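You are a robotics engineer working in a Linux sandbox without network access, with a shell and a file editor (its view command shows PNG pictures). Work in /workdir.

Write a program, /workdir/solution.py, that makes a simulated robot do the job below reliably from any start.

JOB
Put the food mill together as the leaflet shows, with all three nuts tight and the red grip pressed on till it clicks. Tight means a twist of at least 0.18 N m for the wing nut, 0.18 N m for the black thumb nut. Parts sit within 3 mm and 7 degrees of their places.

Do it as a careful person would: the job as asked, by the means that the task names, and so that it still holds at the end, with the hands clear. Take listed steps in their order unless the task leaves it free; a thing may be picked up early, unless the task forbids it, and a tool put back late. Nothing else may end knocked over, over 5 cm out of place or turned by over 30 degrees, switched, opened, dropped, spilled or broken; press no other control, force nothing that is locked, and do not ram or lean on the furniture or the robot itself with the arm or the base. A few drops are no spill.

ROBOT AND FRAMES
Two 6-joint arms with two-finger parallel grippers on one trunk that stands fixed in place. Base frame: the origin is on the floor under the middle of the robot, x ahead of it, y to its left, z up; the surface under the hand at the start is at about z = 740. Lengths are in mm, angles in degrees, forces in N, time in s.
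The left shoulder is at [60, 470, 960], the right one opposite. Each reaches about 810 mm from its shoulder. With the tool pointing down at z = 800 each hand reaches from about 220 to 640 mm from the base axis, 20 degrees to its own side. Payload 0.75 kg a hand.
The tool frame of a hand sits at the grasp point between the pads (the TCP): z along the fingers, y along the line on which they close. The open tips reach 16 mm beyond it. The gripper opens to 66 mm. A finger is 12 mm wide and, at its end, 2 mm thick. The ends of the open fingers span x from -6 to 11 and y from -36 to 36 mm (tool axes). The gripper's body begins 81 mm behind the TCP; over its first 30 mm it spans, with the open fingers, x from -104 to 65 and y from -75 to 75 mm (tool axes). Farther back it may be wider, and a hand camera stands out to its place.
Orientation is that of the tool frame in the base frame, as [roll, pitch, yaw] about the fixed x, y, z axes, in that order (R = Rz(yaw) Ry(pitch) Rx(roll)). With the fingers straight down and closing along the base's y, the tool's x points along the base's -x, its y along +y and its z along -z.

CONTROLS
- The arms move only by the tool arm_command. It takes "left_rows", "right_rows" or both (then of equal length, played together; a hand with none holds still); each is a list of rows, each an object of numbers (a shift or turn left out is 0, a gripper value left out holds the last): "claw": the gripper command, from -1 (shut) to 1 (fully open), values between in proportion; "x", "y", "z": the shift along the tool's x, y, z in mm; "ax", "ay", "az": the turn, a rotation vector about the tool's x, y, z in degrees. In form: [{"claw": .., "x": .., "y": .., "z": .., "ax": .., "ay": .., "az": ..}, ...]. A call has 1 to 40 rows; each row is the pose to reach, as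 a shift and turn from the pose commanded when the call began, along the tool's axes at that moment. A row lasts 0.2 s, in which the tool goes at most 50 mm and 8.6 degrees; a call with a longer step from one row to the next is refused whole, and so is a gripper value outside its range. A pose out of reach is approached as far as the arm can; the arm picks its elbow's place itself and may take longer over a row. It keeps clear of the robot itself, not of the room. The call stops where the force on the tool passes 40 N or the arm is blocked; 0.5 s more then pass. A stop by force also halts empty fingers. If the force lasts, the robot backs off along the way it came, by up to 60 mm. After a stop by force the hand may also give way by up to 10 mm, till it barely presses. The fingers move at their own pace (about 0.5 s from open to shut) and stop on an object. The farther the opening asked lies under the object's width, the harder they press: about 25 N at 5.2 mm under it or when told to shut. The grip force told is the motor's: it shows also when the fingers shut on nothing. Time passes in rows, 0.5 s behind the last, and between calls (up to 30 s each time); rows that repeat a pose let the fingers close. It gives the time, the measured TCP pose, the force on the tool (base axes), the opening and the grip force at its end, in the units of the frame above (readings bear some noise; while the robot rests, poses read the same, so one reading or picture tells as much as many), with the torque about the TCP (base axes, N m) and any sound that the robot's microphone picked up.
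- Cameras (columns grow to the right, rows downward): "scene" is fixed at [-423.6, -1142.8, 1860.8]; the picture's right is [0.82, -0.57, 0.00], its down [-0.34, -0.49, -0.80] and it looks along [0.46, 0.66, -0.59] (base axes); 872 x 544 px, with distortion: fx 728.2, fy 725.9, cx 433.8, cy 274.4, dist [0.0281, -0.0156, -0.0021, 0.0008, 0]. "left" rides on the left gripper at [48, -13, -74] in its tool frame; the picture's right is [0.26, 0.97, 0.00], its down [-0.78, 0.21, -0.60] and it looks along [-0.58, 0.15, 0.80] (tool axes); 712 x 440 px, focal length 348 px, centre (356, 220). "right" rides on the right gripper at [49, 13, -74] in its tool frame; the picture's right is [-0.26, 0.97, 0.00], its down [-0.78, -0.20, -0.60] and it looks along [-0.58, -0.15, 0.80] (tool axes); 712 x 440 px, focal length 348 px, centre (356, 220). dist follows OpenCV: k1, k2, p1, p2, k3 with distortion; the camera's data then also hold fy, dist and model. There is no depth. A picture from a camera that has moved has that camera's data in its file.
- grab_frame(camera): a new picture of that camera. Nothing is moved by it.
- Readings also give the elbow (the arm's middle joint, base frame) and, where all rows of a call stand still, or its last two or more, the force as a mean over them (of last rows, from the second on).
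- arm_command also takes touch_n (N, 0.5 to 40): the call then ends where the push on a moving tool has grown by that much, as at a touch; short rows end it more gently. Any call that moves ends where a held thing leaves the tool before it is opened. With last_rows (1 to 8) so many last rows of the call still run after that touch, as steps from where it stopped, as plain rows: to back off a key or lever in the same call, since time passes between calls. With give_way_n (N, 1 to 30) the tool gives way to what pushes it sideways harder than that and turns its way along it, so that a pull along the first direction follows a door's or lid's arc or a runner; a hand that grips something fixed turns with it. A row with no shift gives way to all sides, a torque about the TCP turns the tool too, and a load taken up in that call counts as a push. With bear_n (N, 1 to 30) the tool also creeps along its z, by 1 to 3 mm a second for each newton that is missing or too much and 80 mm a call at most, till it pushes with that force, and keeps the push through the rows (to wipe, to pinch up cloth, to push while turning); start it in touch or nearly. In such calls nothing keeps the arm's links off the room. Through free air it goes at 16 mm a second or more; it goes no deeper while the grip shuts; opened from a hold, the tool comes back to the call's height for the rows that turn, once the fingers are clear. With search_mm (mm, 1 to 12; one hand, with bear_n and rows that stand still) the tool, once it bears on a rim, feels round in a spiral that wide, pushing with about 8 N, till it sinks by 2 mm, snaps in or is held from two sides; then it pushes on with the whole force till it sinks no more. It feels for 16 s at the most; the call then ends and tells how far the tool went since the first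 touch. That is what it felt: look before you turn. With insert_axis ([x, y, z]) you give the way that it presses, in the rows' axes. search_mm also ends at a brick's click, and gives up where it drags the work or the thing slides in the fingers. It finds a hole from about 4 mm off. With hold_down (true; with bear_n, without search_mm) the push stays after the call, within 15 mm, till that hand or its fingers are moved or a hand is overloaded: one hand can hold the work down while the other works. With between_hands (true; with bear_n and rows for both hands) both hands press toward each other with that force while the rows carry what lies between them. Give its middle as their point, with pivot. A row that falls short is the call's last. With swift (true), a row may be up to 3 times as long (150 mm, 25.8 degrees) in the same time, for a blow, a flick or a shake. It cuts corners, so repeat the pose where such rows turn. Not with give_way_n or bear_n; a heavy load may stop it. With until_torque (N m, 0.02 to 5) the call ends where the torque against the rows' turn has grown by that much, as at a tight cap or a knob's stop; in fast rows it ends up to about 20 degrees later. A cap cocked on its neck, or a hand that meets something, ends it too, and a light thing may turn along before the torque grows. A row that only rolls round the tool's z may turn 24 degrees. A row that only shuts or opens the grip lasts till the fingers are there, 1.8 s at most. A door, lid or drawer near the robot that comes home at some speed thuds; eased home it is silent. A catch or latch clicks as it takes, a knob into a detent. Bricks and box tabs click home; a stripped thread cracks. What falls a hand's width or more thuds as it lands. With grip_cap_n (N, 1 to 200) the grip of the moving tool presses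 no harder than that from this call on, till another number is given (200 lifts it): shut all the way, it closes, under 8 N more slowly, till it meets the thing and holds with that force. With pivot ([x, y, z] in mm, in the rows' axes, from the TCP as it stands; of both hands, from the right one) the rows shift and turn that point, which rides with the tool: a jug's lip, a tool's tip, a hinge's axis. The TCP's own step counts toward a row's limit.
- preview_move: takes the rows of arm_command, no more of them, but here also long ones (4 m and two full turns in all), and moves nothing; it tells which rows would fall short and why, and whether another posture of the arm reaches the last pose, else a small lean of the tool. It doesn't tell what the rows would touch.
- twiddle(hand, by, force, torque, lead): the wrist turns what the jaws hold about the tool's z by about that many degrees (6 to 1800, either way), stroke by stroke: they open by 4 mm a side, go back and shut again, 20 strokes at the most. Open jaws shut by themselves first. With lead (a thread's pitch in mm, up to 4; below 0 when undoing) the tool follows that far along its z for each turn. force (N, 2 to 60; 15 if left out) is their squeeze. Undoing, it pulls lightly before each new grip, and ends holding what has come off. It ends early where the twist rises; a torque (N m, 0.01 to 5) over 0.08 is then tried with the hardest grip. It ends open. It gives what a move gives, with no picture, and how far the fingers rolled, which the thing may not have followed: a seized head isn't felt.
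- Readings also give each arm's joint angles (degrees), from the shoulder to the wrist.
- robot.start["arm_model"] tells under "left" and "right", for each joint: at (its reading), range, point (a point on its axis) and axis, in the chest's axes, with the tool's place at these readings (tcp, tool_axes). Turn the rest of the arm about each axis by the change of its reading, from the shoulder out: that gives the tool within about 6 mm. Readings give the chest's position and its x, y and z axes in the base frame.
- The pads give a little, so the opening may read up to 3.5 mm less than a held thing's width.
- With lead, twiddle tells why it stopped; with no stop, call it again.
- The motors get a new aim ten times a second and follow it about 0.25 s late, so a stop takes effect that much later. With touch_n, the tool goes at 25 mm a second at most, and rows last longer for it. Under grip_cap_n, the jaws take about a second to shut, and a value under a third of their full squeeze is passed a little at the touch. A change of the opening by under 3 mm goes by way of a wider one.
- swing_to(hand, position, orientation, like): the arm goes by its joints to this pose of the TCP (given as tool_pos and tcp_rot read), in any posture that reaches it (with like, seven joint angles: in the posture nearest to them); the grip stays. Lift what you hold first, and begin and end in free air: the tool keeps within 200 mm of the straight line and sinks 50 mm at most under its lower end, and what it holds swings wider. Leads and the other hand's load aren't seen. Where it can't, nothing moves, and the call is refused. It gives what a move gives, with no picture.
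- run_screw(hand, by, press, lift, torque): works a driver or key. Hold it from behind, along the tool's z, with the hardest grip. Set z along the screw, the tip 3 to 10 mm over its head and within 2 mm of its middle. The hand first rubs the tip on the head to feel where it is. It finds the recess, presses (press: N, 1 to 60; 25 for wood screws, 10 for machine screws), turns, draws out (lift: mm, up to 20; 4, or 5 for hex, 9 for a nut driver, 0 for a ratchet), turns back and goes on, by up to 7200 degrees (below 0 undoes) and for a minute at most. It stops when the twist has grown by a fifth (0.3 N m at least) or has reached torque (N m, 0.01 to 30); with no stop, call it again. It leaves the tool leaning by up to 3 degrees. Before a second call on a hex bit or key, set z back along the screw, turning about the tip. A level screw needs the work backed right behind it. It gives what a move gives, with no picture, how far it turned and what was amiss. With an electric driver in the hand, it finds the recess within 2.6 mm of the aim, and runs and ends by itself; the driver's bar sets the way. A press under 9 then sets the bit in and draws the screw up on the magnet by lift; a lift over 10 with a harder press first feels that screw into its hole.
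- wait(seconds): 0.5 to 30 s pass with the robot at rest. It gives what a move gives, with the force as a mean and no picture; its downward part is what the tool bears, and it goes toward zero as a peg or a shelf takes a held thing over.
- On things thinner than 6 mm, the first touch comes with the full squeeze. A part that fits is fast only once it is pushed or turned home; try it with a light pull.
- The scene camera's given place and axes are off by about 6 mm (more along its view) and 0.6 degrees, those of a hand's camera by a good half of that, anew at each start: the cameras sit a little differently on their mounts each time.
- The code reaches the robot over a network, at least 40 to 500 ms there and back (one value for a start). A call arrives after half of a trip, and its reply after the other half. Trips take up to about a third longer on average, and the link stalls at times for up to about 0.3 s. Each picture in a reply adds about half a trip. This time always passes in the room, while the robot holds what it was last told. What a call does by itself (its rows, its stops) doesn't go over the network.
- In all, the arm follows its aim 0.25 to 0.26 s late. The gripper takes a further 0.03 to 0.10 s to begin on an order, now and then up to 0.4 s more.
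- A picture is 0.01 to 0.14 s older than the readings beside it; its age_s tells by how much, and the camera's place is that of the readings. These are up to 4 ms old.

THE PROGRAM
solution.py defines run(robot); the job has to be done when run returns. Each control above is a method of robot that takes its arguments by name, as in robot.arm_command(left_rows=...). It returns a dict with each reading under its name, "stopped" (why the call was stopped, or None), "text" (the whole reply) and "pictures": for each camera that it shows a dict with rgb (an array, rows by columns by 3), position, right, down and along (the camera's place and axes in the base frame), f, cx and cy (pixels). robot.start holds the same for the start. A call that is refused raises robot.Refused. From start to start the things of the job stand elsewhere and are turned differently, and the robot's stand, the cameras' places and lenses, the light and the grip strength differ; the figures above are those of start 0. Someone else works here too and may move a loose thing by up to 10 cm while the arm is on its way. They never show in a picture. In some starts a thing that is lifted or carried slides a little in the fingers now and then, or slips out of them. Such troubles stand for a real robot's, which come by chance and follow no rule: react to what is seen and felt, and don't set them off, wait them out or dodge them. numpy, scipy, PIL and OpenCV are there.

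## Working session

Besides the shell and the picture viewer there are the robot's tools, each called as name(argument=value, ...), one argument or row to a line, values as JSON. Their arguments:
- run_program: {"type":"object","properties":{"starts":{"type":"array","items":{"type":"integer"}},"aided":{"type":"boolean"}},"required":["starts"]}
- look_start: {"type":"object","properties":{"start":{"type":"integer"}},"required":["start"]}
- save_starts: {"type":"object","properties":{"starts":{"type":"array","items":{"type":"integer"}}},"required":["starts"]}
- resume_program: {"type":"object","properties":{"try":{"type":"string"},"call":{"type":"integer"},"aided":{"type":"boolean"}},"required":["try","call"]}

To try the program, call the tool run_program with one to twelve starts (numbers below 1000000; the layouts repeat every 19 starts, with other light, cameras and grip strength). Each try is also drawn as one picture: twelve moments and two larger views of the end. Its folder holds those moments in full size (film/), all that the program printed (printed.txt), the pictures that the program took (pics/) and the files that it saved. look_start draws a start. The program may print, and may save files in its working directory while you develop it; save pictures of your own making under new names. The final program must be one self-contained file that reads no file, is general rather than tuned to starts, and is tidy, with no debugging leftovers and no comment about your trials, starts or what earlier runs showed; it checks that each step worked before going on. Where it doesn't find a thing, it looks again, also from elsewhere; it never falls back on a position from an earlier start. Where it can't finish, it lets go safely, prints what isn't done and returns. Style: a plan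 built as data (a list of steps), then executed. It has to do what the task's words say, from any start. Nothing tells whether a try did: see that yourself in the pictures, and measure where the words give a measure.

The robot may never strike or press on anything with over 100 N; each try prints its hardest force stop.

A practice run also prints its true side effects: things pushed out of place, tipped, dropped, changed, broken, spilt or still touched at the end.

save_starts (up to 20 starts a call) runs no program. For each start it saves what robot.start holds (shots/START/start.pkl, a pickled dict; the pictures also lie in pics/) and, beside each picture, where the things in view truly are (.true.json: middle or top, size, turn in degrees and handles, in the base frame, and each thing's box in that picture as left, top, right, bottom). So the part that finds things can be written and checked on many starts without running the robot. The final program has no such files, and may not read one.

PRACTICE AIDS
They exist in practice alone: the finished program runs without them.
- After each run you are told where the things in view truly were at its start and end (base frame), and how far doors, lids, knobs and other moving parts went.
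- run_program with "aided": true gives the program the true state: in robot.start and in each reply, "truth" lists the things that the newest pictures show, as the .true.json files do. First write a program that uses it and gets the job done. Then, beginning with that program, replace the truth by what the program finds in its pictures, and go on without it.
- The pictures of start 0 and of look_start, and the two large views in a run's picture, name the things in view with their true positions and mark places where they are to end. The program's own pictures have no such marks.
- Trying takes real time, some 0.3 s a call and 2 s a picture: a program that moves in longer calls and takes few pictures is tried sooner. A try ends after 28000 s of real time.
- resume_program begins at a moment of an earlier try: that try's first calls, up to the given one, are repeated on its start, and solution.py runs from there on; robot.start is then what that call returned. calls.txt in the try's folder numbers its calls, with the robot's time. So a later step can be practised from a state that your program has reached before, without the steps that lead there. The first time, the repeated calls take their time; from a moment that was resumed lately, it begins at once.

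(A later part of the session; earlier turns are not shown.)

run_program(
  starts=[117,119,121,123,124,131,132,126,125,115,116,127],
  aided=true,
)

```text
start 117: the program ran to its end; ended at 1200 s after 598 calls; force stops 0; side effects: none; picture: runs/035_start117/film.png
truly, at the start (base frame, mm): food mill hopper middle [476.0, 100.0, 806.0], turned -90.0 degrees; sieve disc middle [365.0, 312.0, 758.0], turned 7.0 degrees; mill paddle middle [518.0, 458.0, 800.0], turned -94.0 degrees; spacer sleeve middle [648.0, 204.0, 761.0], turned -96.0 degrees; bridge bar middle [482.0, -302.0, 751.0], turned 79.0 degrees; mill crank middle [575.0, -73.0, 761.0], turned 26.0 degrees; wing nut middle [333.0, -314.0, 748.0], turned 160.0 degrees; wing nut middle [305.0, 67.0, 748.0], turned 1.0 degrees; black thumb nut middle [350.0, -128.0, 757.0], turned -81.0 degrees; red crank grip middle [290.0, 136.0, 759.0], turned -180.0 degrees; blue drying board middle [440.0, -155.0, 744.0], turned -92.0 degrees
truly, at the end (base frame, mm): food mill hopper middle [459.0, 57.0, 806.0], turned -105.0 degrees; sieve disc middle [421.0, 67.0, 794.0], turned -2.0 degrees; mill paddle middle [421.0, 67.0, 838.0], turned 7.0 degrees; spacer sleeve middle [421.0, 67.0, 830.0], turned 1.0 degrees; bridge bar middle [422.0, 68.0, 856.0], turned 76.0 degrees; mill crank middle [388.0, 60.0, 876.0], turned -168.0 degrees; wing nut middle [395.0, -35.0, 868.0], turned 52.0 degrees; wing nut middle [449.0, 170.0, 868.0], turned -43.0 degrees; black thumb nut middle [420.0, 67.0, 887.0], turned 108.0 degrees; red crank grip middle [354.0, 53.0, 890.0], turned 147.0 degrees; blue drying board middle [450.0, 374.0, 753.0], turned -85.0 degrees
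screw on the second wing nut: the fingers did not shut on the second wing nut as they should
DONE 598 calls 1200 s, cpu 132

start 119: the program ran to its end; ended at 1334 s after 579 calls; force stops 0; side effects: none; picture: runs/035_start119/film.png
truly, at the start (base frame, mm): food mill hopper middle [476.0, 50.0, 806.0], turned -90.0 degrees; sieve disc middle [329.0, 289.0, 758.0], turned 122.0 degrees; mill paddle middle [395.0, 484.0, 791.0], turned -46.0 degrees; spacer sleeve middle [635.0, 286.0, 761.0], turned -41.0 degrees; bridge bar middle [388.0, -218.0, 753.0], turned -79.0 degrees; mill crank middle [300.0, 45.0, 752.0], turned 77.0 degrees; wing nut middle [663.0, -190.0, 748.0], turned 70.0 degrees; wing nut middle [469.0, -141.0, 757.0], turned -175.0 degrees; black thumb nut middle [500.0, -344.0, 748.0], turned -12.0 degrees; red crank grip middle [280.0, -149.0, 753.0], turned -88.0 degrees; blue drying board middle [456.0, -220.0, 744.0], turned -90.0 degrees; blue drying board middle [456.0, 320.0, 753.0], turned -90.0 degrees
truly, at the end (base frame, mm): food mill hopper middle [403.0, 32.0, 806.0], turned -91.0 degrees; sieve disc middle [365.0, 34.0, 794.0], turned 91.0 degrees; mill paddle middle [365.0, 33.0, 838.0], turned -147.0 degrees; spacer sleeve middle [365.0, 33.0, 830.0], turned -156.0 degrees; bridge bar middle [365.0, 33.0, 856.0], turned -91.0 degrees; mill crank middle [386.0, 6.0, 875.0], turned -52.0 degrees; wing nut middle [366.0, 138.0, 868.0], turned 21.0 degrees; wing nut middle [363.0, -74.0, 868.0], turned -177.0 degrees; black thumb nut middle [366.0, 32.0, 887.0], turned -145.0 degrees; red crank grip middle [408.0, -22.0, 889.0], turned -175.0 degrees; blue drying board middle [456.0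, 320.0, 753.0], turned -90.0 degrees
DONE 579 calls 1334 s, cpu 121

start 121: the program ran to its end; ended at 1130 s after 563 calls; force stops 0; side effects: none; picture: runs/035_start121/film.png
truly, at the start (base frame, mm): food mill hopper middle [510.0, 104.0, 806.0], turned -89.0 degrees; sieve disc middle [388.0, 413.0, 758.0], turned -172.0 degrees; mill paddle middle [642.0, 383.0, 800.0], turned 144.0 degrees; spacer sleeve middle [553.0, 460.0, 770.0], turned -65.0 degrees; bridge bar middle [474.0, -310.0, 750.0], turned -68.0 degrees; mill crank middle [369.0, -86.0, 761.0], turned -160.0 degrees; wing nut middle [600.0, -248.0, 757.0], turned -144.0 degrees; wing nut middle [634.0, -205.0, 757.0], turned 170.0 degrees; black thumb nut middle [621.0, -69.0, 754.0], turned 161.0 degrees; red crank grip middle [334.0, -200.0, 768.0], turned -24.0 degrees; blue drying board middle [492.0, -163.0, 744.0], turned -100.0 degrees; blue drying board middle [520.0, 371.0, 753.0], turned -92.0 degrees
truly, at the end (base frame, mm): food mill hopper middle [549.0, 117.0, 806.0], turned -84.0 degrees; sieve disc middle [511.0, 114.0, 794.0], turned 150.0 degrees; mill paddle middle [511.0, 114.0, 838.0], turned 102.0 degrees; spacer sleeve middle [512.0, 115.0, 830.0], turned -140.0 degrees; bridge bar middle [511.0, 113.0, 856.0], turned 96.0 degrees; mill crank middle [478.0, -151.0, 758.0], turned -112.0 degrees; wing nut middle [523.0, 7.0, 868.0], turned 174.0 degrees; wing nut middle [499.0, 218.0, 868.0], turned -153.0 degrees; black thumb nut middle [620.0, -68.0, 754.0], turned 158.0 degrees; red crank grip middle [332.0, -195.0, 768.0], turned -25.0 degrees; blue drying board middle [520.0, 371.0, 753.0], turned -92.0 degrees
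stand the hopper within reach: something slipped out of the right hand
set the crank on the square: something slipped out of the right hand
set the crank on the square: no hand can take the crank as it lies
set the crank on the square: no hand can take the crank as it lies
set the crank on the square: something slipped out of the left hand
NOT DONE: set the crank on the square

start 123: the program ran to its end; ended at 1384 s after 695 calls; force stops 0; side effects: none; picture: runs/035_start123/film.png
truly, at the start (base frame, mm): food mill hopper middle [516.0, 95.0, 806.0], turned -87.0 degrees; sieve disc middle [412.0, 327.0, 758.0], turned 32.0 degrees; mill paddle middle [609.0, 418.0, 800.0], turned 113.0 degrees; bridge bar middle [579.0, -299.0, 751.0], turned -119.0 degrees; mill crank middle [694.0, -147.0, 758.0], turned 12.0 degrees; wing nut middle [619.0, -129.0, 757.0], turned 123.0 degrees; wing nut middle [558.0, -84.0, 757.0], turned -97.0 degrees; black thumb nut middle [322.0, -147.0, 748.0], turned 49.0 degrees; red crank grip middle [475.0, -352.0, 759.0], turned -131.0 degrees; blue drying board middle [514.0, -158.0, 744.0], turned -92.0 degrees; blue drying board middle [531.0, 360.0, 753.0], turned -84.0 degrees
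truly, at the end (base frame, mm): food mill hopper middle [418.0, 67.0, 806.0], turned -89.0 degrees; sieve disc middle [380.0, 65.0, 794.0], turned 2.0 degrees; mill paddle middle [380.0, 65.0, 838.0], turned -139.0 degrees; spacer sleeve middle [380.0, 65.0, 830.0], turned -112.0 degrees; bridge bar middle [380.0, 66.0, 856.0], turned -89.0 degrees; mill crank middle [357.0, 41.0, 876.0], turned -134.0 degrees; wing nut middle [382.0, -40.0, 868.0], turned 106.0 degrees; wing nut middle [378.0, 172.0, 868.0], turned -163.0 degrees; black thumb nut middle [380.0, 65.0, 886.0], turned 47.0 degrees; red crank grip middle [333.0, 16.0, 891.0], turned -82.0 degrees; blue drying board middle [531.0, 360.0, 753.0], turned -84.0 degrees
screw on the second wing nut: the second wing nut did not go on to its seat
DONE 695 calls 1384 s, cpu 128

start 124: the program ran to its end; ended at 1400 s after 660 calls; force stops 0; side effects: none; picture: runs/035_start124/film.png
truly, at the start (base frame, mm): food mill hopper middle [511.0, 14.0, 806.0], turned -91.0 degrees; sieve disc middle [381.0, 336.0, 758.0], turned 93.0 degrees; mill paddle middle [501.0, 247.0, 800.0], turned 176.0 degrees; spacer sleeve middle [341.0, 2.0, 761.0], turned -142.0 degrees; bridge bar middle [457.0, -338.0, 753.0], turned -173.0 degrees; mill crank middle [338.0, -170.0, 757.0], turned 108.0 degrees; wing nut middle [415.0, -403.0, 748.0], turned -21.0 degrees; wing nut middle [478.0, -141.0, 748.0], turned 83.0 degrees; black thumb nut middle [497.0, -437.0, 748.0], turned 64.0 degrees; red crank grip middle [535.0, -154.0, 759.0], turned 108.0 degrees; blue drying board middle [506.0, -270.0, 744.0], turned -90.0 degrees; blue drying board middle [503.0, 268.0, 753.0], turned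 -94.0 degrees
truly, at the end (base frame, mm): food mill hopper middle [435.0, 42.0, 806.0], turned -104.0 degrees; sieve disc middle [397.0, 52.0, 794.0], turned 48.0 degrees; mill paddle middle [397.0, 51.0, 838.0], turned 117.0 degrees; spacer sleeve middle [397.0, 52.0, 830.0], turned -180.0 degrees; bridge bar middle [397.0, 52.0, 856.0], turned 76.0 degrees; mill crank middle [416.0, 22.0, 875.0], turned -58.0 degrees; wing nut middle [423.0, 154.0, 868.0], turned -74.0 degrees; wing nut middle [371.0, -51.0, 868.0], turned 168.0 degrees; black thumb nut middle [398.0, 50.0, 887.0], turned 41.0 degrees; red crank grip middle [434.0, -7.0, 889.0], turned 124.0 degrees
DONE 660 calls 1400 s, cpu 134

start 131: the program ran to its end; ended at 1309 s after 588 calls; force stops 0; side effects: none; picture: runs/035_start131/film.png
truly, at the start (base frame, mm): food mill hopper middle [476.0, 50.0, 806.0], turned -90.0 degrees; sieve disc middle [453.0, 276.0, 758.0], turned -135.0 degrees; mill paddle middle [587.0, 258.0, 800.0], turned 179.0 degrees; spacer sleeve middle [321.0, 472.0, 761.0], turned -39.0 degrees; bridge bar middle [570.0, -323.0, 752.0], turned 98.0 degrees; mill crank middle [386.0, -181.0, 761.0], turned -99.0 degrees; wing nut middle [556.0, -121.0, 757.0], turned 1.0 degrees; wing nut middle [503.0, -79.0, 746.0], turned -3.0 degrees; black thumb nut middle [433.0, -115.0, 757.0], turned 20.0 degrees; red crank grip middle [474.0, -394.0, 759.0], turned -89.0 degrees; blue drying board middle [468.0, -204.0, 744.0], turned -87.0 degrees; blue drying board middle [479.0, 306.0, 753.0], turned -91.0 degrees
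truly, at the end (base frame, mm): food mill hopper middle [393.0, 59.0, 806.0], turned -95.0 degrees; sieve disc middle [354.0, 64.0, 794.0], turned -167.0 degrees; mill paddle middle [355.0, 62.0, 838.0], turned -150.0 degrees; spacer sleeve middle [355.0, 63.0, 830.0], turned 10.0 degrees; bridge bar middle [355.0, 63.0, 856.0], turned -95.0 degrees; mill crank middle [375.0, 34.0, 875.0], turned -55.0 degrees; wing nut middle [363.0, 168.0, 868.0], turned 32.0 degrees; wing nut middle [345.0, -44.0, 868.0], turned -44.0 degrees; black thumb nut middle [356.0, 61.0, 887.0], turned -11.0 degrees; red crank grip middle [396.0, 6.0, 889.0], turned -41.0 degrees; blue drying board middle [479.0, 306.0, 753.0], turned -91.0 degrees
DONE 588 calls 1309 s, cpu 127

start 132: the program ran to its end; ended at 1314 s after 624 calls; force stops 0; side effects: none; picture: runs/035_start132/film.png
truly, at the start (base frame, mm): food mill hopper middle [524.0, 49.0, 806.0], turned 89.0 degrees; sieve disc middle [308.0, 268.0, 758.0], turned -152.0 degrees; mill paddle middle [516.0, 457.0, 792.0], turned -111.0 degrees; spacer sleeve middle [375.0, 399.0, 770.0], turned -17.0 degrees; bridge bar middle [498.0, -402.0, 744.0], turned 150.0 degrees; mill crank middle [326.0, -13.0, 752.0], turned -96.0 degrees; wing nut middle [347.0, -158.0, 757.0], turned 121.0 degrees; wing nut middle [387.0, -273.0, 757.0], turned 140.0 degrees; black thumb nut middle [412.0, -104.0, 757.0], turned 4.0 degrees; red crank grip middle [321.0, 96.0, 759.0], turned -172.0 degrees; blue drying board middle [485.0, -201.0, 744.0], turned -88.0 degrees; blue drying board middle [461.0, 314.0, 753.0], turned -93.0 degrees
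truly, at the end (base frame, mm): food mill hopper middle [315.0, 60.0, 806.0], turned 83.0 degrees; sieve disc middle [353.0, 57.0, 794.0], turned 171.0 degrees; mill paddle middle [354.0, 56.0, 838.0], turned -157.0 degrees; spacer sleeve middle [355.0, 56.0, 830.0], turned -34.0 degrees; bridge bar middle [354.0, 56.0, 856.0], turned 83.0 degrees; mill crank middle [371.0, 25.0, 875.0], turned -62.0 degrees; wing nut middle [366.0, 161.0, 868.0], turned 16.0 degrees; wing nut middle [342.0, -50.0, 868.0], turned 172.0 degrees; black thumb nut middle [355.0, 54.0, 887.0], turned -116.0 degrees; red crank grip middle [387.0, -6.0, 889.0], turned -171.0 degrees; blue drying board middle [461.0, 314.0, 753.0], turned -93.0 degrees
DONE 624 calls 1314 s, cpu 131

start 126: the program ran to its end; ended at 1561 s after 702 calls; force stops 0; side effects: none; picture: runs/035_start126/film.png
truly, at the start (base frame, mm): food mill hopper middle [439.0, 154.0, 806.0], turned -92.0 degrees; sieve disc middle [314.0, 368.0, 758.0], turned 9.0 degrees; mill paddle middle [565.0, 440.0, 800.0], turned 32.0 degrees; spacer sleeve middle [421.0, 452.0, 770.0], turned 13.0 degrees; bridge bar middle [423.0, -270.0, 750.0], turned -111.0 degrees; mill crank middle [408.0, -3.0, 759.0], turned -168.0 degrees; wing nut middle [486.0, -64.0, 757.0], turned -93.0 degrees; wing nut middle [589.0, -190.0, 757.0], turned -77.0 degrees; black thumb nut middle [280.0, -19.0, 748.0], turned -109.0 degrees; blue drying board middle [472.0, -118.0, 744.0], turned -93.0 degrees; blue drying board middle [457.0, 417.0, 753.0], turned -95.0 degrees
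truly, at the end (base frame, mm): food mill hopper middle [394.0, 98.0, 806.0], turned -96.0 degrees; sieve disc middle [355.0, 103.0, 794.0], turned -21.0 degrees; mill paddle middle [355.0, 102.0, 838.0], turned -150.0 degrees; spacer sleeve middle [355.0, 103.0, 830.0], turned 170.0 degrees; bridge bar middle [354.0, 102.0, 856.0], turned 85.0 degrees; mill crank middle [375.0, 75.0, 875.0], turned -54.0 degrees; wing nut middle [366.0, 208.0, 868.0], turned 64.0 degrees; wing nut middle [345.0, -3.0, 868.0], turned -66.0 degrees; black thumb nut middle [356.0, 102.0, 887.0], turned -95.0 degrees; red crank grip middle [395.0, 46.0, 890.0], turned -20.0 degrees; blue drying board middle [457.0, 417.0, 753.0], turned -95.0 degrees
screw on the second wing nut: the fingers did not shut on the second wing nut as they should
DONE 702 calls 1561 s, cpu 146

start 125: the program ran to its end; ended at 1292 s after 623 calls; force stops 0; side effects: none; picture: runs/035_start125/film.png
truly, at the start (base frame, mm): food mill hopper middle [514.0, 89.0, 806.0], turned 179.0 degrees; sieve disc middle [381.0, 422.0, 758.0], turned 146.0 degrees; mill paddle middle [606.0, 292.0, 800.0], turned -85.0 degrees; spacer sleeve middle [504.0, 543.0, 761.0], turned 112.0 degrees; bridge bar middle [395.0, -260.0, 753.0], turned 24.0 degrees; mill crank middle [609.0, -191.0, 761.0], turned 81.0 degrees; wing nut middle [294.0, -35.0, 748.0], turned -155.0 degrees; wing nut middle [404.0, -103.0, 757.0], turned 131.0 degrees; black thumb nut middle [581.0, -329.0, 748.0], turned -102.0 degrees; red crank grip middle [325.0, -96.0, 768.0], turned -128.0 degrees; blue drying board middle [456.0, -170.0, 744.0], turned -90.0 degrees
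truly, at the end (base frame, mm): food mill hopper middle [412.0, 79.0, 806.0], turned -136.0 degrees; sieve disc middle [386.0, 108.0, 794.0], turned 99.0 degrees; mill paddle middle [386.0, 107.0, 838.0], turned 19.0 degrees; spacer sleeve middle [386.0, 108.0, 830.0], turned -106.0 degrees; bridge bar middle [386.0, 107.0, 856.0], turned -136.0 degrees; mill crank middle [400.0, 77.0, 876.0], turned -66.0 degrees; wing nut middle [462.0, 181.0, 868.0], turned -86.0 degrees; wing nut middle [309.0, 34.0, 868.0], turned -4.0 degrees; black thumb nut middle [386.0, 107.0, 886.0], turned 26.0 degrees; red crank grip middle [414.0, 45.0, 891.0], turned -103.0 degrees; blue drying board middle [456.0, 370.0, 753.0], turned -90.0 degrees
DONE 623 calls 1292 s, cpu 125

start 115: the program ran to its end; ended at 1714 s after 883 calls; force stops 0; side effects: none; picture: runs/035_start115/film.png
truly, at the start (base frame, mm): food mill hopper middle [483.0, 18.0, 806.0], turned -86.0 degrees; sieve disc middle [318.0, 280.0, 758.0], turned 105.0 degrees; mill paddle middle [602.0, 234.0, 800.0], turned -50.0 degrees; spacer sleeve middle [426.0, 401.0, 751.0], turned 2.0 degrees; bridge bar middle [488.0, -478.0, 744.0], turned -4.0 degrees; mill crank middle [312.0, -192.0, 761.0], turned -151.0 degrees; wing nut middle [494.0, -152.0, 752.0], turned 91.0 degrees; wing nut middle [492.0, -255.0, 757.0], turned 166.0 degrees; black thumb nut middle [280.0, -54.0, 748.0], turned 17.0 degrees; red crank grip middle [436.0, -267.0, 768.0], turned 95.0 degrees; blue drying board middle [456.0, 270.0, 753.0], turned -90.0 degrees; blue drying board middle [463.0, -266.0, 744.0], turned -88.0 degrees
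truly, at the end (base frame, mm): food mill hopper middle [441.0, 32.0, 806.0], turned -94.0 degrees; sieve disc middle [402.0, 36.0, 794.0], turned 88.0 degrees; mill paddle middle [402.0, 35.0, 838.0], turned -150.0 degrees; spacer sleeve middle [402.0, 35.0, 830.0], turned -166.0 degrees; bridge bar middle [402.0, 36.0, 856.0], turned -94.0 degrees; mill crank middle [422.0, 7.0, 876.0], turned -55.0 degrees; wing nut middle [409.0, 141.0, 868.0], turned 26.0 degrees; wing nut middle [395.0, -71.0, 868.0], turned 161.0 degrees; black thumb nut middle [402.0, 35.0, 887.0], turned 179.0 degrees; red crank grip middle [442.0, -21.0, 890.0], turned 113.0 degrees; blue drying board middle [456.0, 270.0, 753.0], turned -90.0 degrees
screw on the second wing nut: the second wing nut has moved
set the crank on the square: the crank did not go on to its seat
set the crank on the square: the crank did not go on to its seat
DONE 883 calls 1714 s, cpu 154

start 116: the program ran to its end; ended at 1302 s after 617 calls; force stops 0; side effects: none; picture: runs/035_start116/film.png
truly, at the start (base frame, mm): food mill hopper middle [400.0, 35.0, 806.0], turned 88.0 degrees; sieve disc middle [363.0, 384.0, 758.0], turned -118.0 degrees; mill paddle middle [538.0, 241.0, 800.0], turned 93.0 degrees; spacer sleeve middle [598.0, 76.0, 761.0], turned -167.0 degrees; bridge bar middle [486.0, -397.0, 744.0], turned 18.0 degrees; mill crank middle [418.0, -290.0, 761.0], turned 3.0 degrees; wing nut middle [431.0, -91.0, 746.0], turned 173.0 degrees; wing nut middle [368.0, -150.0, 757.0], turned 99.0 degrees; black thumb nut middle [376.0, -207.0, 757.0], turned 10.0 degrees; red crank grip middle [314.0, -307.0, 768.0], turned -173.0 degrees; blue drying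 board middle [491.0, 322.0, 753.0], turned -79.0 degrees; blue drying board middle [448.0, -216.0, 744.0], turned -92.0 degrees
truly, at the end (base frame, mm): food mill hopper middle [328.0, 65.0, 806.0], turned 88.0 degrees; sieve disc middle [365.0, 64.0, 794.0], turned -163.0 degrees; mill paddle middle [365.0, 64.0, 838.0], turned 115.0 degrees; spacer sleeve middle [364.0, 64.0, 830.0], turned -108.0 degrees; bridge bar middle [365.0, 65.0, 856.0], turned -92.0 degrees; mill crank middle [382.0, 35.0, 876.0], turned -60.0 degrees; wing nut middle [363.0, -42.0, 868.0], turned 156.0 degrees; wing nut middle [370.0, 170.0, 868.0], turned 12.0 degrees; black thumb nut middle [365.0, 64.0, 886.0], turned -92.0 degrees; red crank grip middle [399.0, 5.0, 891.0], turned -84.0 degrees; blue drying board middle [491.0, 322.0, 753.0], turned -79.0 degrees
DONE 617 calls 1302 s, cpu 124

start 127: the program ran to its end; ended at 1463 s after 602 calls; force stops 0; side effects: none; picture: runs/035_start127/film.png
truly, at the start (base frame, mm): food mill hopper middle [460.0, 7.0, 806.0], turned -95.0 degrees; sieve disc middle [281.0, 225.0, 758.0], turned -69.0 degrees; mill paddle middle [376.0, 414.0, 792.0], turned -151.0 degrees; spacer sleeve middle [548.0, 336.0, 770.0], turned 113.0 degrees; bridge bar middle [536.0, -440.0, 744.0], turned 24.0 degrees; mill crank middle [279.0, 2.0, 752.0], turned 103.0 degrees; wing nut middle [393.0, -277.0, 757.0], turned -59.0 degrees; wing nut middle [651.0, -314.0, 748.0], turned -83.0 degrees; black thumb nut middle [647.0, -256.0, 748.0], turned -58.0 degrees; red crank grip middle [270.0, -131.0, 759.0], turned 17.0 degrees; blue drying board middle [443.0, 269.0, 753.0], turned -92.0 degrees; blue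 drying board middle [456.0, -270.0, 744.0], turned -90.0 degrees
truly, at the end (base frame, mm): food mill hopper middle [416.0, 32.0, 806.0], turned -98.0 degrees; sieve disc middle [377.0, 38.0, 794.0], turned -46.0 degrees; mill paddle middle [377.0, 37.0, 838.0], turned 31.0 degrees; bridge bar middle [378.0, 37.0, 856.0], turned 82.0 degrees; mill crank middle [397.0, 10.0, 876.0], turned -54.0 degrees; wing nut middle [392.0, 142.0, 868.0], turned 145.0 degrees; wing nut middle [363.0, -68.0, 868.0], turned -70.0 degrees; black thumb nut middle [378.0, 36.0, 887.0], turned 99.0 degrees; red crank grip middle [418.0, -19.0, 890.0], turned -32.0 degrees; blue drying board middle [443.0, 269.0, 753.0], turned -92.0 degrees; blue drying board middle [456.0, -270.0, 744.0], turned -90.0 degrees
DONE 602 calls 1462 s, cpu 123
```

```bash
cd /workdir
cat dev/tr.sh; grep -n "TROUBLE\|STEP" runs/035_start121/trace.txt | cut -c1-220
```

```text
#!/bin/bash
# tr.sh RUN FROMSTEP [TOSTEP] : compact trace
awk -v a="==== $2 " -v b="==== ${3:-99} " 'index($0,a){p=1} index($0,b){p=0} p' /workdir/runs/$1/trace.txt | grep -v "${EXCL:-  low \| roll }" | sed -E 's/\] [0-9. ]*([0-9]\.[0-9]+ len[0-9]*)/] \1/; s/  +/ /g; s/\[ /[/g' | cut -c1-${W:-175}
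14:[  80  152s] TROUBLE Slipped('something slipped out of the right hand')  <command:781 <play:790 <w:2349 <follow:816 <travel:1290 <go:1304
209:[ 440  874s] TROUBLE Slipped('something slipped out of the right hand')  <command:781 <play:790 <w:2349 <follow:816 <travel:1290 <go:1304
218:[ 486  961s] TROUBLE Trouble('no hand can take the crank as it lies')  <plan_parking:1753 <stand_hopper:2073 <choose_way:2100 <put_on:2126 <carry_out:2274
230:[ 534 1067s] TROUBLE Trouble('no hand can take the crank as it lies')  <relay:1852 <stand_hopper:2076 <choose_way:2100 <put_on:2126 <carry_out:2274
238:[ 559 1123s] TROUBLE Slipped('something slipped out of the left hand')  <command:781 <play:790 <w:2349 <follow:816 <travel:1290 <go:1304
```

```bash
cd /workdir && cat src/h_plan.py
```

```text
# ---------------------------------------------------------------- choosing grasps and places

Grasp = namedtuple("Grasp", "cost hold pitch pose")
Choice = namedtuple("Choice", "cost index opening")
Way = namedtuple("Way", "cost arm hold start grasp opening target release")
APPROACH, LIFT, HOVER, TIPPED = 35.0, 15.0, 7.0, 40.0
SPOTS = np.array([frame((x, y, 0)) for x, y in product(range(275, 640, 25), range(-525, 526, 25))])


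@cache
def grasps(kind):
    """The tool poses, in the part's frame, at which the fingers can shut on it."""
    found, part = [], [(SHAPES[kind], np.eye(4))]
    for rank, hold in enumerate(KINDS[kind].holds):
        for pitch, beyond in product(range(-175, 176, 7), (8, 5, 3, 2, 1)):
            pose = shift(z=hold.height) @ turn(Z, hold.yaw) @ pointing(0, pitch) @ shift(x=-2.5, z=beyond - 16)
            if all(clearance(hand(turn(Z, spin) @ pose, hold.width + 4), part, 1) > 0.7 for spin in (0, 180)):
                found.append(Grasp(rank + min(abs(pitch) / 35, 1.5) ** 2 + 1.2 / beyond, hold, pitch, pose))
    return found


class Planner:
    """Works out how one part can be moved among the other things; with the mill at `mill`, if that is given."""

    def __init__(self, bench, part, mill=None):
        self.bench, self.part = bench, part
        self.grounds, self.others = [TABLE] + bench.boards(), bench.uprights(part)
        if mill is not None:
            self.others = bench.uprights(part, *bench.mill()) + [(bench.hopper.shape, mill), (WHOLE_MILL, mill)]
        self.floors = cv2.erode(heights(bench.boards()), np.ones((3, 3)))
        self.floors[CELLS[..., 0] < STAND_X] = STAND_Z
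        self.tops = heights(bench.boards() + self.others)

    def costs(self, arm, tools, lift=LIFT):
        """What it roughly costs to have the tool at each of these poses, back along its axis, and higher by lift."""
        costs, free = np.full(len(tools), np.inf), np.flatnonzero(tools[:, 2, 2] < 0.6)
        for points, under, margin in ((HAND_CORNERS, self.floors, 0.6), (PALM_POINTS, self.tops, 0)):
            points = carried(tools[free], points)
            free = free[(points[..., 2] > at_cells(under, points) + margin).all(1)]
        if len(free):
            tools = tools[free]
            poses = np.vstack([tools, tools @ shift(z=-APPROACH), shift(z=lift) @ tools])
            costs[free] = arm.strain(poses).reshape(3, -1).max(0) + 1 + tools[:, 2, 2] + self.bench.dislike(tools)
        return costs

    def roomiest(self, tools, costs, width, lift=LIFT):
        """Of these tool poses, the cheapest at which the hand has room to open, shut and back off."""
        best, others = None, self.others + [ROOM]
        for index, (extra, opening) in product(cheapest(costs, 12), ((0, width + 16), (0.8, width + 8))):
            tool, cost = tools[index], costs[index] + extra
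            opened = hand(tool, opening)
            if best and best.cost <= cost or clearance(opened + fingers(tool, width + 2), self.grounds, 1) < 0.6:
                continue
            gap = clearance(opened, others, clearance(fingers(tool, width - 3), others, 5) + 1)
            for part in (0.5, 1):
                for pose in (tool @ shift(z=-part * APPROACH), shift(z=part * lift) @ tool):
                    gap = clearance(hand(pose, opening), others, gap) if gap > 1.5 else gap
            if gap > 1.5 and not (best and best.cost < cost + (6 - gap) / 4):
                best = Choice(cost + (6 - gap) / 4, index, opening)
        return best

    def takes(self, pose):
        """For each arm and grasp that reach the part at that pose: the grasp from every side, and what each side costs."""
        part = self.part
        starts = [pose] + [pose @ shift(z=2 * part.shape.middle[2]) @ DOWN] * (part.kind in ("sleeve", "bar"))
        for arm, start, grasp in product(self.bench.arms, starts, grasps(part.kind)):
            sides = spins(grasp.hold.step) @ grasp.pose
            costs = grasp.cost + self.costs(arm, start @ sides) + self.bench.whim(len(sides))
            if np.isfinite(costs.min()):
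                yield arm, start, grasp.hold, sides, costs

    def can_take(self):
        return any(self.roomiest(start @ sides, costs, hold.width) for _, start, hold, sides, costs in self.takes(self.part.pose))

    def carry(self, pose, targets, extras=0.0, lift=LIFT):
        """The best way to take the part from that pose and bring it to one of the targets with one hand, or None."""
        best, rough = None, [(costs.min() + (self.costs(arm, targets @ sides[costs.argmin()], lift) + extras).min(),
                              arm, start, hold, sides, costs) for arm, start, hold, sides, costs in self.takes(pose)]
        for bound, arm, start, hold, sides, costs in sorted(rough, key=lambda entry: entry[0]):
            if bound > (best.cost - 0.5 if best else 60):
                break
            take = self.roomiest(start @ sides, costs, hold.width)
            if take:
                tools = targets @ sides[take.index]
                put = self.roomiest(tools, self.costs(arm, tools, lift) + extras, hold.width, lift)
                if put and not (best and best.cost < take.cost + put.cost):
                    best = Way(take.cost + put.cost, arm, hold, start, sides[take.index], take.opening,
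                               targets[put.index], put.opening)
        return best

    def resting_places(self, rest, keep_off=False):
        """The poses in which the part may be set down in that attitude, and what each costs."""
        shape, on_board = self.part.shape, footprint(self.bench.boards())
        level = np.maximum(distance_from(on_board), distance_from(~on_board))
        room = distance_from(~self.bench.top | keep_off | footprint(self.others))
        poses = (SPOTS[:, None] @ spins(30) @ grounded(shape, rest)).reshape(-1, 4, 4)
        poses[:, 2, 3] += at_cells(self.floors, poses[:, :3, 3])
        points = carried(poses, shape.cloud[::len(shape.cloud) // 60 + 1])
        free = at_cells(room, points).min(1)
        usable = (at_cells(level, points).min(1) > 10) & (free > 16)
        return poses[usable], (50 - free[usable]).clip(0) / 20

    def onward_costs(self, rest, poses, seats, lift):
        """Roughly what it would cost to bring the part from each of these poses, all in that attitude, to its seat."""
        best, lying = np.full(len(poses), 25.0), grounded(self.part.shape, rest)
        deepest = {(grasp.hold, grasp.pitch, spin): grasp for grasp in grasps(self.part.kind)[::-1]
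                   for spin in range(0, 360, max(grasp.hold.step, 90))
                   if apply(lying @ turn(Z, spin) @ grasp.pose, HAND_CORNERS)[:, 2].min() > 0.7}
        for arm, ((_, _, spin), grasp) in product(self.bench.arms, deepest.items()):
            side = turn(Z, spin) @ grasp.pose
            end = self.costs(arm, seats @ side, lift).min()
            if tilt(rest) > TIPPED:
                end = min(end, 9 if abs(grasp.pitch) < KINDS[self.part.kind].tips_up + 50 else 9 + abs(grasp.pitch) / 15)
            if np.isfinite(end):
                best = np.minimum(best, grasp.cost + end + self.costs(arm, poses @ side))
        return best

    def relay(self, seats=None, lift=LIFT, keep_off=False):
        """The best way to set the part down elsewhere: off the `keep_off` CELLS, or where it is easier to bring to its seat."""
        part, options = self.part, []
        for extra, rest in ways_to_rest(part):
            if any(option.cost < extra + 8 for option in options):
                break
            poses, costs = self.resting_places(rest, keep_off)
            if not len(poses) or self.carry(part.pose, poses[::7]) is None:
                continue
            settles = np.eye(4) if tilt(rest) < TIPPED else rest
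            lying = poses @ inverse(grounded(part.shape, rest)) @ grounded(part.shape, settles)
            onward = 0 * costs if seats is None else self.onward_costs(settles, lying, seats, lift)
            costs = extra + costs + onward + np.linalg.norm(poses[:, :2, 3] - part.pose[:2, 3], axis=1) / 400
            for _ in range(5):
                good = cheapest(costs + self.bench.random.uniform(0, 6, len(costs)), 500)
                way = self.carry(part.pose, poses[good], costs[good]) if len(good) else None
                if way is None:
                    break
                apart = np.linalg.norm(poses - way.target, axis=(1, 2))
                following = seats is None or self.carry(lying[apart.argmin()], seats, lift=lift)
                options.append(way if following else way._replace(cost=way.cost + 8))
                if following:
                    break
                costs[apart < 30] = np.inf
        return min(options, key=lambda option: option.cost, default=None)


def grounded(shape, rest):
    """The shape in that attitude, with its middle over the origin and its lowest point level with it."""
    return shift(*-apply(rest, shape.middle)[:2], -apply(rest, shape.corners)[:, 2].min()) @ rest


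def ways_to_rest(part):
    """How a part may be set down, and at what cost: upright, so that it tips upright, or in another way."""
    yield 0, np.eye(4)
    for slant in range(12, KINDS[part.kind].tips_up + 1, 12):
        yield 1 + slant / 12, turn(X, slant)
    for slant, spin in KINDS[part.kind].rests[1:]:
        if slant < tilt(part.pose if part.pose is not None else DOWN) + 15:
            yield 5, turn(X, slant) @ turn(Z, spin)


FEET = np.array([(85 * x, 85 * y, 0) for x in (-1, 1) for y in (-1, 1)])
HANDLE = np.linspace((100, 0, 0), (175, 0, 0), 4)


def slid(pose, steps):
    """The pose after each of these steps on the table (x, y and degrees)."""
    angles = np.radians(steps[..., 2]) + np.arctan2(pose[1, 0], pose[0, 0])
    poses = np.zeros((*angles.shape, 4, 4)) + stood(pose)
    poses[..., :2, 3] += steps[..., :2]
    poses[..., :2, :2] = np.moveaxis([[np.cos(angles), -np.sin(angles)], [np.sin(angles), np.cos(angles)]], (0, 1), (-2, -1))
    return poses


def upright_strain(arm, points):
    tools = np.zeros((len(points), 4, 4)) + pointing(-40 * arm.side)
    tools[:, :3, 3] = points
    return arm.strain(tools)


def slides(bench, steps):
    """The hopper's paths for these steps; whether its feet keep to bare table; and, by part, whether it is in the way."""
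    def nears(points, marked, limit):
        room = at_cells(distance_from(marked), points)
        return (room < np.minimum(room[:, :1] - 2, limit)).any((1, 2))

    paths, moving = slid(bench.hopper.pose, steps[:, None] * np.linspace(0, 1, 13)[:, None]), steps.any(1)
    feet, handles, blocked = carried(paths, FEET), carried(paths, HANDLE), {}
    uneven = ~bench.top | footprint(bench.boards())
    free = ~nears(feet, uneven, 16) & ((at_cells(distance_from(uneven), feet[:, -1]).min(1) >= 16) | ~moving)
    for part in bench.loose():
        if part.pose is not None:
            marked, top = footprint(scenery([part])), apply(part.pose, part.shape.corners)[:, 2].max() - TABLE_Z
            blocked[part] = (nears(feet, marked, 18) | nears(handles, marked, 24 * (top > 85))
                             | nears(paths[..., None, :3, 3], marked, min(45 + 0.75 * top, 125) * (top > 34)))
    return paths, free, blocked


def reach_cost(arm, points):
    """What it costs to lean the hand as far as it must to reach these points."""
    beyond = np.linalg.norm(points[:, :2] - shoulder(arm.side)[:2], axis=1) - 570
    return (beyond.clip(0, 170) / 115) ** 2


def plan_hopper(bench, reluctance, shunned):
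    """Where the hands can work on the hopper: the first stretch of the way there, the place, and the parts in the way.

    reluctance is what it costs to move it at all; it is kept away from the shunned poses.
    """
    ranges = range(-220, 141, 10), range(-160, 161, 10), range(-90, 91, 10)
    steps = np.array(list(product(*ranges)), float)
    goals, moved = slid(bench.hopper.pose, steps), np.hypot(*steps[:, :2].T)
    costs = steps.any(1) * (2 + moved / 140 + abs(steps[:, 2]) / 70 + 0.5 * ((moved > 45) | (abs(steps[:, 2]) > 25)))
    centres, *studs = carried(goals, np.array([(0, 0, 170), (0, STUD_Y, 165), (0, -STUD_Y, 165)])).swapaxes(0, 1)
    for points in (centres, *studs):
        costs += 1.5 * np.minimum(*(upright_strain(arm, points) for arm in bench.arms))
    for part in bench.loose():
        if part.pose is not None:
            arm = bench.nearest(part.middle)
            costs += 0.5 * sum(reach_cost(arm, points) for points in (studs if part.kind == "wing nut" else [centres]))
            costs += (200 - np.linalg.norm(centres[:, :2] - part.middle[:2], axis=1)).clip(0, 70) / 35
            if part.kind == "bar":
                costs += 0.5 * np.min([arm.strain(goals @ shift(z=160) @ pointing(yaw, pitch) @ shift(z=-14)) + (pitch / 35) ** 2
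                                       for yaw in (90, -90) for pitch in range(0, 29, 7)], axis=0).clip(None, 12)
    nearby = gaussian_filter(costs.clip(None, 25).reshape(*map(len, ranges)), (0.5, 0.5, 0.35)).ravel()
    costs = np.where(steps.any(1), np.maximum(costs, nearby) + reluctance, costs)
    for pose in shunned:
        costs[(abs(goals - pose)[:, :2] < (0.35, 0.35, 1, 30)).all((1, 2))] += 20
    order = cheapest(costs, 6000)
    paths, free, blocked = slides(bench, steps[order])
    moving = steps[order].any(1)
    costs = np.where(free, costs[order] + 2 * sum(blocked.values()) + moving * bench.whim(len(order)) / 2, np.inf)
    for best in cheapest(costs, 40):
        for path in (paths[best], paths[best, :9], paths[best, :6]) if moving[best] else [paths[best, :1]]:
            if len(path) == 1 or plan_drag(bench, path):
                return path, paths[best, -1], [part for part in blocked if blocked[part][best]]
    raise Trouble("there is no place for the hopper within reach")


def plan_parking(bench, part):
    """A path for the hopper that leaves a hand room to take the part."""
    steps = np.array(list(product(range(-150, 151, 30), range(-120, 121, 30), range(-60, 61, 30))), float)
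    paths, free, blocked = slides(bench, steps)
    apart = np.linalg.norm(paths[:, -1, :2, 3] - part.middle[:2], axis=1)
    costs = np.hypot(*steps[:, :2].T) / 80 + abs(steps[:, 2]) / 50 + (260 - apart).clip(0) / 25 + bench.whim(len(steps))
    for path in paths[cheapest(np.where(free & ~np.any(list(blocked.values()), axis=0), costs, np.inf), 40)]:
        if plan_drag(bench, path) and Planner(bench, part, path[-1]).can_take():
            return path
    raise Trouble(f"no hand can take the {part.name} as it lies")


def plan_drag(bench, path):
    """The arm, and its grasp on the rim, that slide the hopper along the path; or None."""
    options, mill = [], bench.mill()
    for arm, angle, flip in product(bench.arms, (30, 45, 60, 120, 135, 150, 180, 210, 225, 240, 300, 315, 330), (90, -90)):
        grasp = turn(Z, angle) @ shift(x=91, z=105) @ turn(Y, 33) @ pointing(flip)
        tools = np.vstack([path[:1] @ grasp @ shift(z=-50), path @ grasp, path[-1:] @ grasp @ shift(z=-50)])
        options.append((arm.strain(tools).max() + bench.whim(1)[0], arm, grasp, tools))
    for cost, arm, grasp, tools in sorted(options, key=lambda option: option[0]):
        if (np.isfinite(cost) and steady([arm.joints_for(tool) for tool in tools])
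                and all(clearance(hand(tool, 40), bench.obstacles(*mill), 10) >= 10 for tool in tools)
                and all(clearance(hand(tool, 40), scenery(mill, [bench.hopper]) + [ROOM], 4) >= 4 for tool in tools[:2])):
            return arm, grasp
    return None


def plan_post(bench, arm, turning):
    """A pose of the shut hand in the way of the crank, clear of the other hand as it turns at `turning`; or None."""
    choices = np.array(list(product(range(0, 360, 10), range(-60, 61, 15), (78, 70), (0, 180))))
    tools = np.array([stood(bench.hopper.pose) @ turn(Z, angle) @ shift(x=54, z=136) @ pointing(180 + skew, pitch)
                      @ turn(Z, flip) @ shift(x=-2.5, z=-16) for angle, skew, pitch, flip in choices])
    costs = (np.maximum(arm.strain(tools), arm.strain(shift(z=60) @ tools)) + (choices[:, 1] / 50) ** 2
             + (78 - choices[:, 2]) / 10 + choices[:, 3] / 180 + bench.whim(len(tools)))
    for tool in tools[cheapest(costs, 400)]:
        if (clearance(hand(tool, 0), [(TURNING_HAND, turning)], 8) >= 8
                and all(clearance(hand(shift(z=z) @ tool, 0), bench.obstacles(), 6) >= 6 for z in (0, 20, 40))):
            return tool
    return None
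```

```bash
cd /workdir && W=200 dev/tr.sh 035_start121 1 2; echo ...; W=200 dev/tr.sh 035_start121 9
```

```text
[59 95s] ==== 1 stand the hopper within reach (cpu 28)
[66 130s] locate crank [400.7 -73. 749.4] t0 [-1. -1.5 0.1 -1. 0.5 0.2] 0.68 len1756 | true-off [1.7 3.7 0.6] tilt 0 z [749.0, 773.0]
[66 130s] take crank right cost 1.0 hold 7 tilt 0->0 open 36/36 to [521. -166.7 749. ] t0
[76 147s] settle [1.2 -0.8 0.3]
[79 151s] grip o20.7 [-0.8 0.1 13.5 -0. 0.5 -0.1] best 0.76 first 0.23 len913
[80 152s] STOP stopped in row 1 (right hand): the held thing left the tool; the commanded pose is now the measured one
[80 152s] TROUBLE Slipped('something slipped out of the right hand') <command:781 <play:790 <w:2349 <follow:816 <travel:1290 <go:1304
[80 152s] slide [472.7 106.8] 1 [402.7 46.8] 1
[87 167s] track True [-0.2 -0. -0.2 0.2 0. -0. ] z0.1 best 0.78 first 0.77 len2194
[91 176s] swing [-4.5 2. 0.2 0.2 -0. 2.9] [413.3 61.2] 0.81 len1607
[93 179s] swing [-5.7 4.8 0.3 0.2 -0.1 4.2] [399.8 48.7] 0.78 len1620
[100 192s] mill True [-4.3 -3.1 0.3 -0.2 0. -0.6] 0.76 len4780
...
[421 838s] ==== 9 set the crank on the square (cpu 96)
[421 838s] SEARCH crank
[427 855s] found [('crank', ([401.0, -76.0], 2)), ('grip', ([336.0, -196.0], 0)), ('thumb nut', ([622.0, -70.0], 30))]
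[432 862s] locate crank [400.4 -77.1 749.9] t0 False 0.65 0.65 0.29 0.48 0.65 0.64 0.64 len1622 | true-off [2.2 3.1 1.1] tilt 0 z [749.0, 773.0]
[432 862s] take crank right cost 4.6 hold 12.5 tilt 35->35 open 36/36 to [397.9 48.6 865.4] t0
[436 868s] settle [0.5 -0.2 0.3]
[439 871s] grip o18.8 [-2.1 -0.1 1.1 0.2 1.9 -0. ] best 0.62 first 0.47 len1372
[440 874s] STOP stopped in row 7 (right hand): the held thing left the tool; the commanded pose is now the measured one
[440 874s] TROUBLE Slipped('something slipped out of the right hand') <command:781 <play:790 <w:2349 <follow:816 <travel:1290 <go:1304
[447 888s] mill True [-0.3 -0.5 -0.4 -0.3 0.2 0.1] 0.64 len5392
[447 888s] on mill paddle [0.2 -0.2 -0. -0. -0. -0.4] best 0.65 len1203
[447 888s] SEARCH crank
[453 904s] found [('crank', None), ('grip', ([336.0, -196.0], 0)), ('thumb nut', ([622.0, -70.0], 30))]
[478 943s] mill True [0.1 -0.5 -0.3 0.2 -0.2 -0.1] 0.66 len5491
[478 943s] found [('crank', ([418.0, -96.0], 88)), ('grip', ([334.0, -193.0], 1)), ('thumb nut', ([621.0, -69.0], 29))]
[482 954s] locate crank [418.4 -96.2 761.6] t95 False 0.43 0.43 0.22 0.19 0.19 0.43 0.37 len1627 | true-off [2.5 -0.9 2.9] tilt 90 z [747.0, 770.0]
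[486 961s] locate crank [418.8 -96.8 761.5] t96 [0.4 -0.6 -0.1 -1.5 0.4 -0.5] 0.24 len1617 | true-off [2.6 -1.2 2.8] tilt 90 z [747.0, 770.0]
[486 961s] TROUBLE Trouble('no hand can take the crank as it lies') <plan_parking:1753 <stand_hopper:2073 <choose_way:2100 <put_on:2126 <carry_out:2274
[494 980s] mill True [0.1 0.4 0.1 -0.2 -0.2 0.5] 0.61 len5112
[494 980s] on mill paddle [0. 0. 0. -0. 0. 0.1] best 0.69 len1211
[501 1000s] locate crank [418.7 -96.9 761.7] t95 [-0.1 -0.1 0.2 0.6 0.5 -0.1] 0.26 len1489 | true-off [2.5 -1.3 3. ] tilt 90 z [747.0, 770.0]
[505 1007s] locate crank [418.6 -96.8 761.4] t92 [-0.1 0.1 -0.2 1.4 3.2 0.2] 0.26 len1482 | true-off [2.2 -1.4 3.2] tilt 90 z [747.0, 770.0]
[505 1007s] slide [397.5 46.9] 2 [517.5 106.9] 2
[509 1015s] track True [-1.5 -1.9 0.1 -0.2 0.2 -0.6] z0.7 best 0.72 first 0.67 len2143
[514 1026s] swing [-4.7 -0.4 1.2 -0. 0.1 2.9] [498.1 115.7] 0.54 len1817
[516 1028s] swing [-4.6 5.5 0.3 -0.1 -0. 4.8] [507.9 120.2] 0.64 len1916
[518 1032s] swing [-8. 8.6 0.5 -0.2 0. 7. ] [509.8 115.6] 0.54 len2013
[527 1051s] mill True [1.4 0.7 0.1 0.3 0.4 0.5] 0.75 len4740
[534 1067s] locate crank [418.5 -97. 760.9] t93 [-0.1 -0.2 -0.5 0.7 -2.3 0. ] 0.39 len1599 | true-off [2.3 -1.6 2.5] tilt 90 z [747.0, 770.0]
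[534 1067s] TROUBLE Trouble('no hand can take the crank as it lies') <relay:1852 <stand_hopper:2076 <choose_way:2100 <put_on:2126 <carry_out:2274
[540 1082s] mill True [-1. 1. -0.2 -0. -0.2 -0.1] 0.48 len4668
[540 1082s] on mill paddle [-0. 0.5 0. -0. 0. -0.3] best 0.69 len1273
[547 1100s] locate crank [418.9 -96.9 761.3] t91 [0.4 0.1 0.4 -0.3 2.6 -0. ] 0.26 len1612 | true-off [2.4 -1.5 3.1] tilt 90 z [747.0, 770.0]
[547 1100s] take crank left cost 7.7 hold 12.5 tilt 56->35 open 36/36 to [511. 119.1 864.6] t0
[555 1117s] settle [0.2 -0.2 -0.6]
[558 1120s] grip o18.8 [-0.8 0.1 0.9 0.1 1.8 1.1] best 0.75 first 0.70 len1156
[559 1123s] STOP stopped in row 8 (left hand): the held thing left the tool; the commanded pose is now the measured one
[559 1123s] TROUBLE Slipped('something slipped out of the left hand') <command:781 <play:790 <w:2349 <follow:816 <travel:1290 <go:1304
[559 1123s] ==== 12 take the hands away (cpu 139)
```

View /workdir/runs/035_start121/film.png

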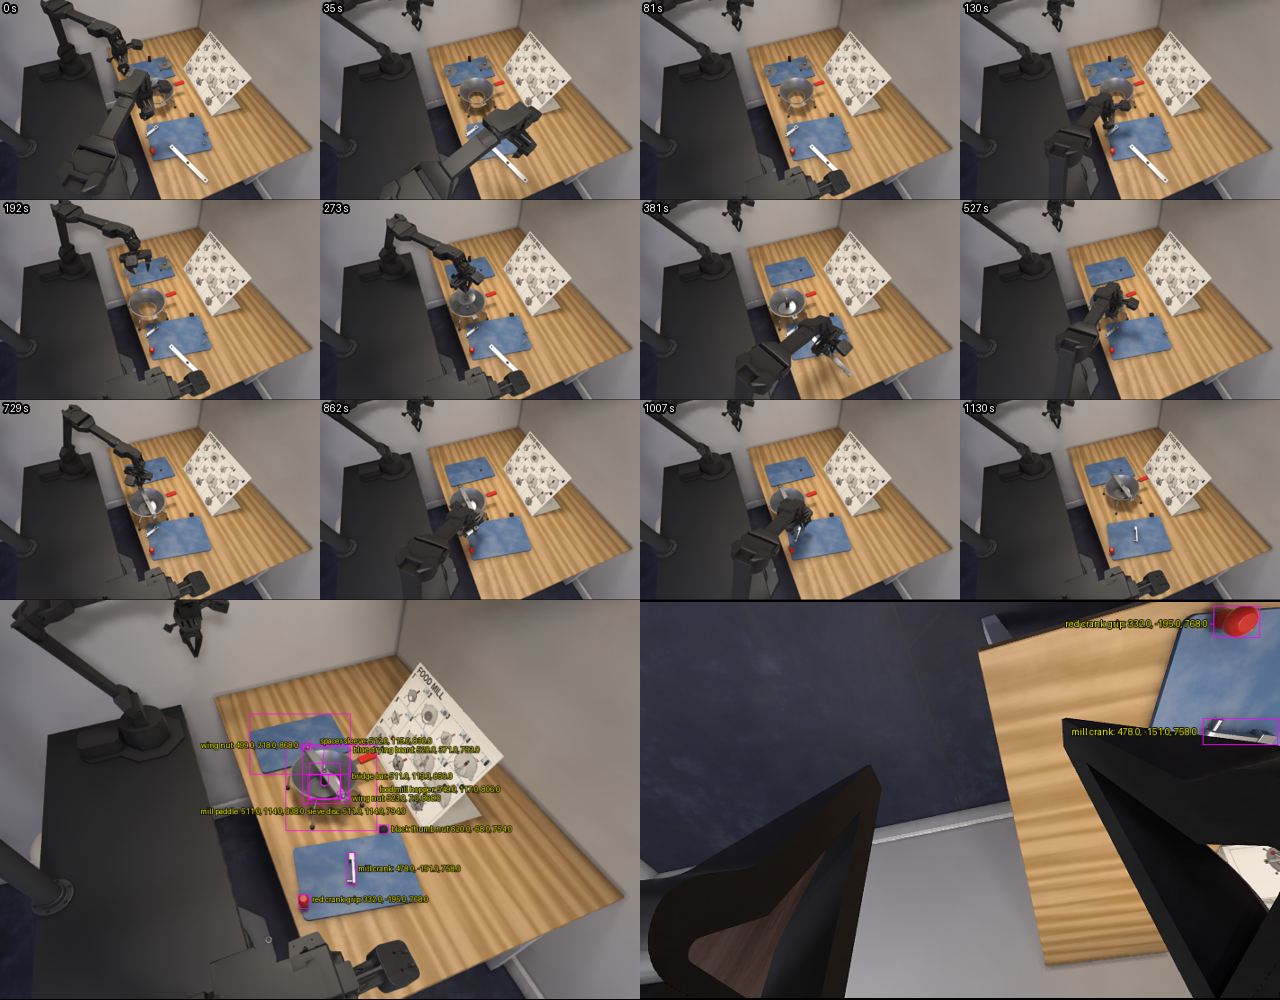

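```bash
cd /workdir && for f in runs/03[1-5]_*/trace.txt; do awk -v f=$(basename $(dirname $f)) '/ take /{t=$0} / grip o/{g=$0} /STOP.*left the tool|gone from the fingers/{print f; print "   " substr(t,1,130); print "   " substr(g,1,110); print "   " substr($0,1,90)}' $f; done | sed -E 's/  +/ /g'; grep -c " take " runs/03[1-5]_*/trace.txt | awk -F: '{s+=$2} END{print s " takes"}'
```

```text
032_start63
 [ 180 316s] take bar right cost 1.2 hold 3.9 tilt 11->14 open 38/38 to [374.7 29.6 853.2] t0
 [ 186 327s] grip o21.5 [-1.9 0.3 0.3 1.1 -0.4 -0.2] 0.76 0.85 0.68 0.73 len920
 [ 188 330s] STOP stopped in row 1 (right hand): the held thing left the tool; the command
032_start90
 [ 81 165s] take disc left cost 0.2 hold 11 tilt 0->0 open 30/30 to [366.9 89. 784.8] t0
 [ 87 175s] grip o12.6 [-0.2 -0.1 0.1 0. -0. -0.1] 0.78 0.79 0.80 0.72 len727
 [ 88 178s] STOP stopped in row 6 (left hand): the held thing left the tool; the commande
033_start79
 [ 136 251s] take paddle left cost 0.2 hold 62 tilt 0->0 open 28/28 to [409.9 66.7 787.6] t0
 [ 143 264s] grip o11.1 [-0.5 -0.3 0.1 -0.1 -0.2 0. ] 0.57 0.35 0.37 0.24 0.69 0.60 0.56 len1282
 [ 145 268s] STOP stopped in row 1 (left hand): the held thing left the tool; the commande
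035_start121
 [ 66 130s] take crank right cost 1.0 hold 7 tilt 0->0 open 36/36 to [ 521. -166.7 749. ] t0
 [ 79 151s] grip o20.7 [-0.8 0.1 13.5 -0. 0.5 -0.1] best 0.76 first 0.23 len913
 [ 80 152s] STOP stopped in row 1 (right hand): the held thing left the tool; the command
035_start121
 [ 432 862s] take crank right cost 4.6 hold 12.5 tilt 35->35 open 36/36 to [397.9 48.6 865.4] t0
 [ 439 871s] grip o18.8 [-2.1 -0.1 1.1 0.2 1.9 -0. ] best 0.62 first 0.47 len1372
 [ 440 874s] STOP stopped in row 7 (right hand): the held thing left the tool; the command
035_start121
 [ 547 1100s] take crank left cost 7.7 hold 12.5 tilt 56->35 open 36/36 to [511. 119.1 864.6] t0
 [ 558 1120s] grip o18.8 [-0.8 0.1 0.9 0.1 1.8 1.1] best 0.75 first 0.70 len1156
 [ 559 1123s] STOP stopped in row 8 (left hand): the held thing left the tool; the commande
670 takes
```

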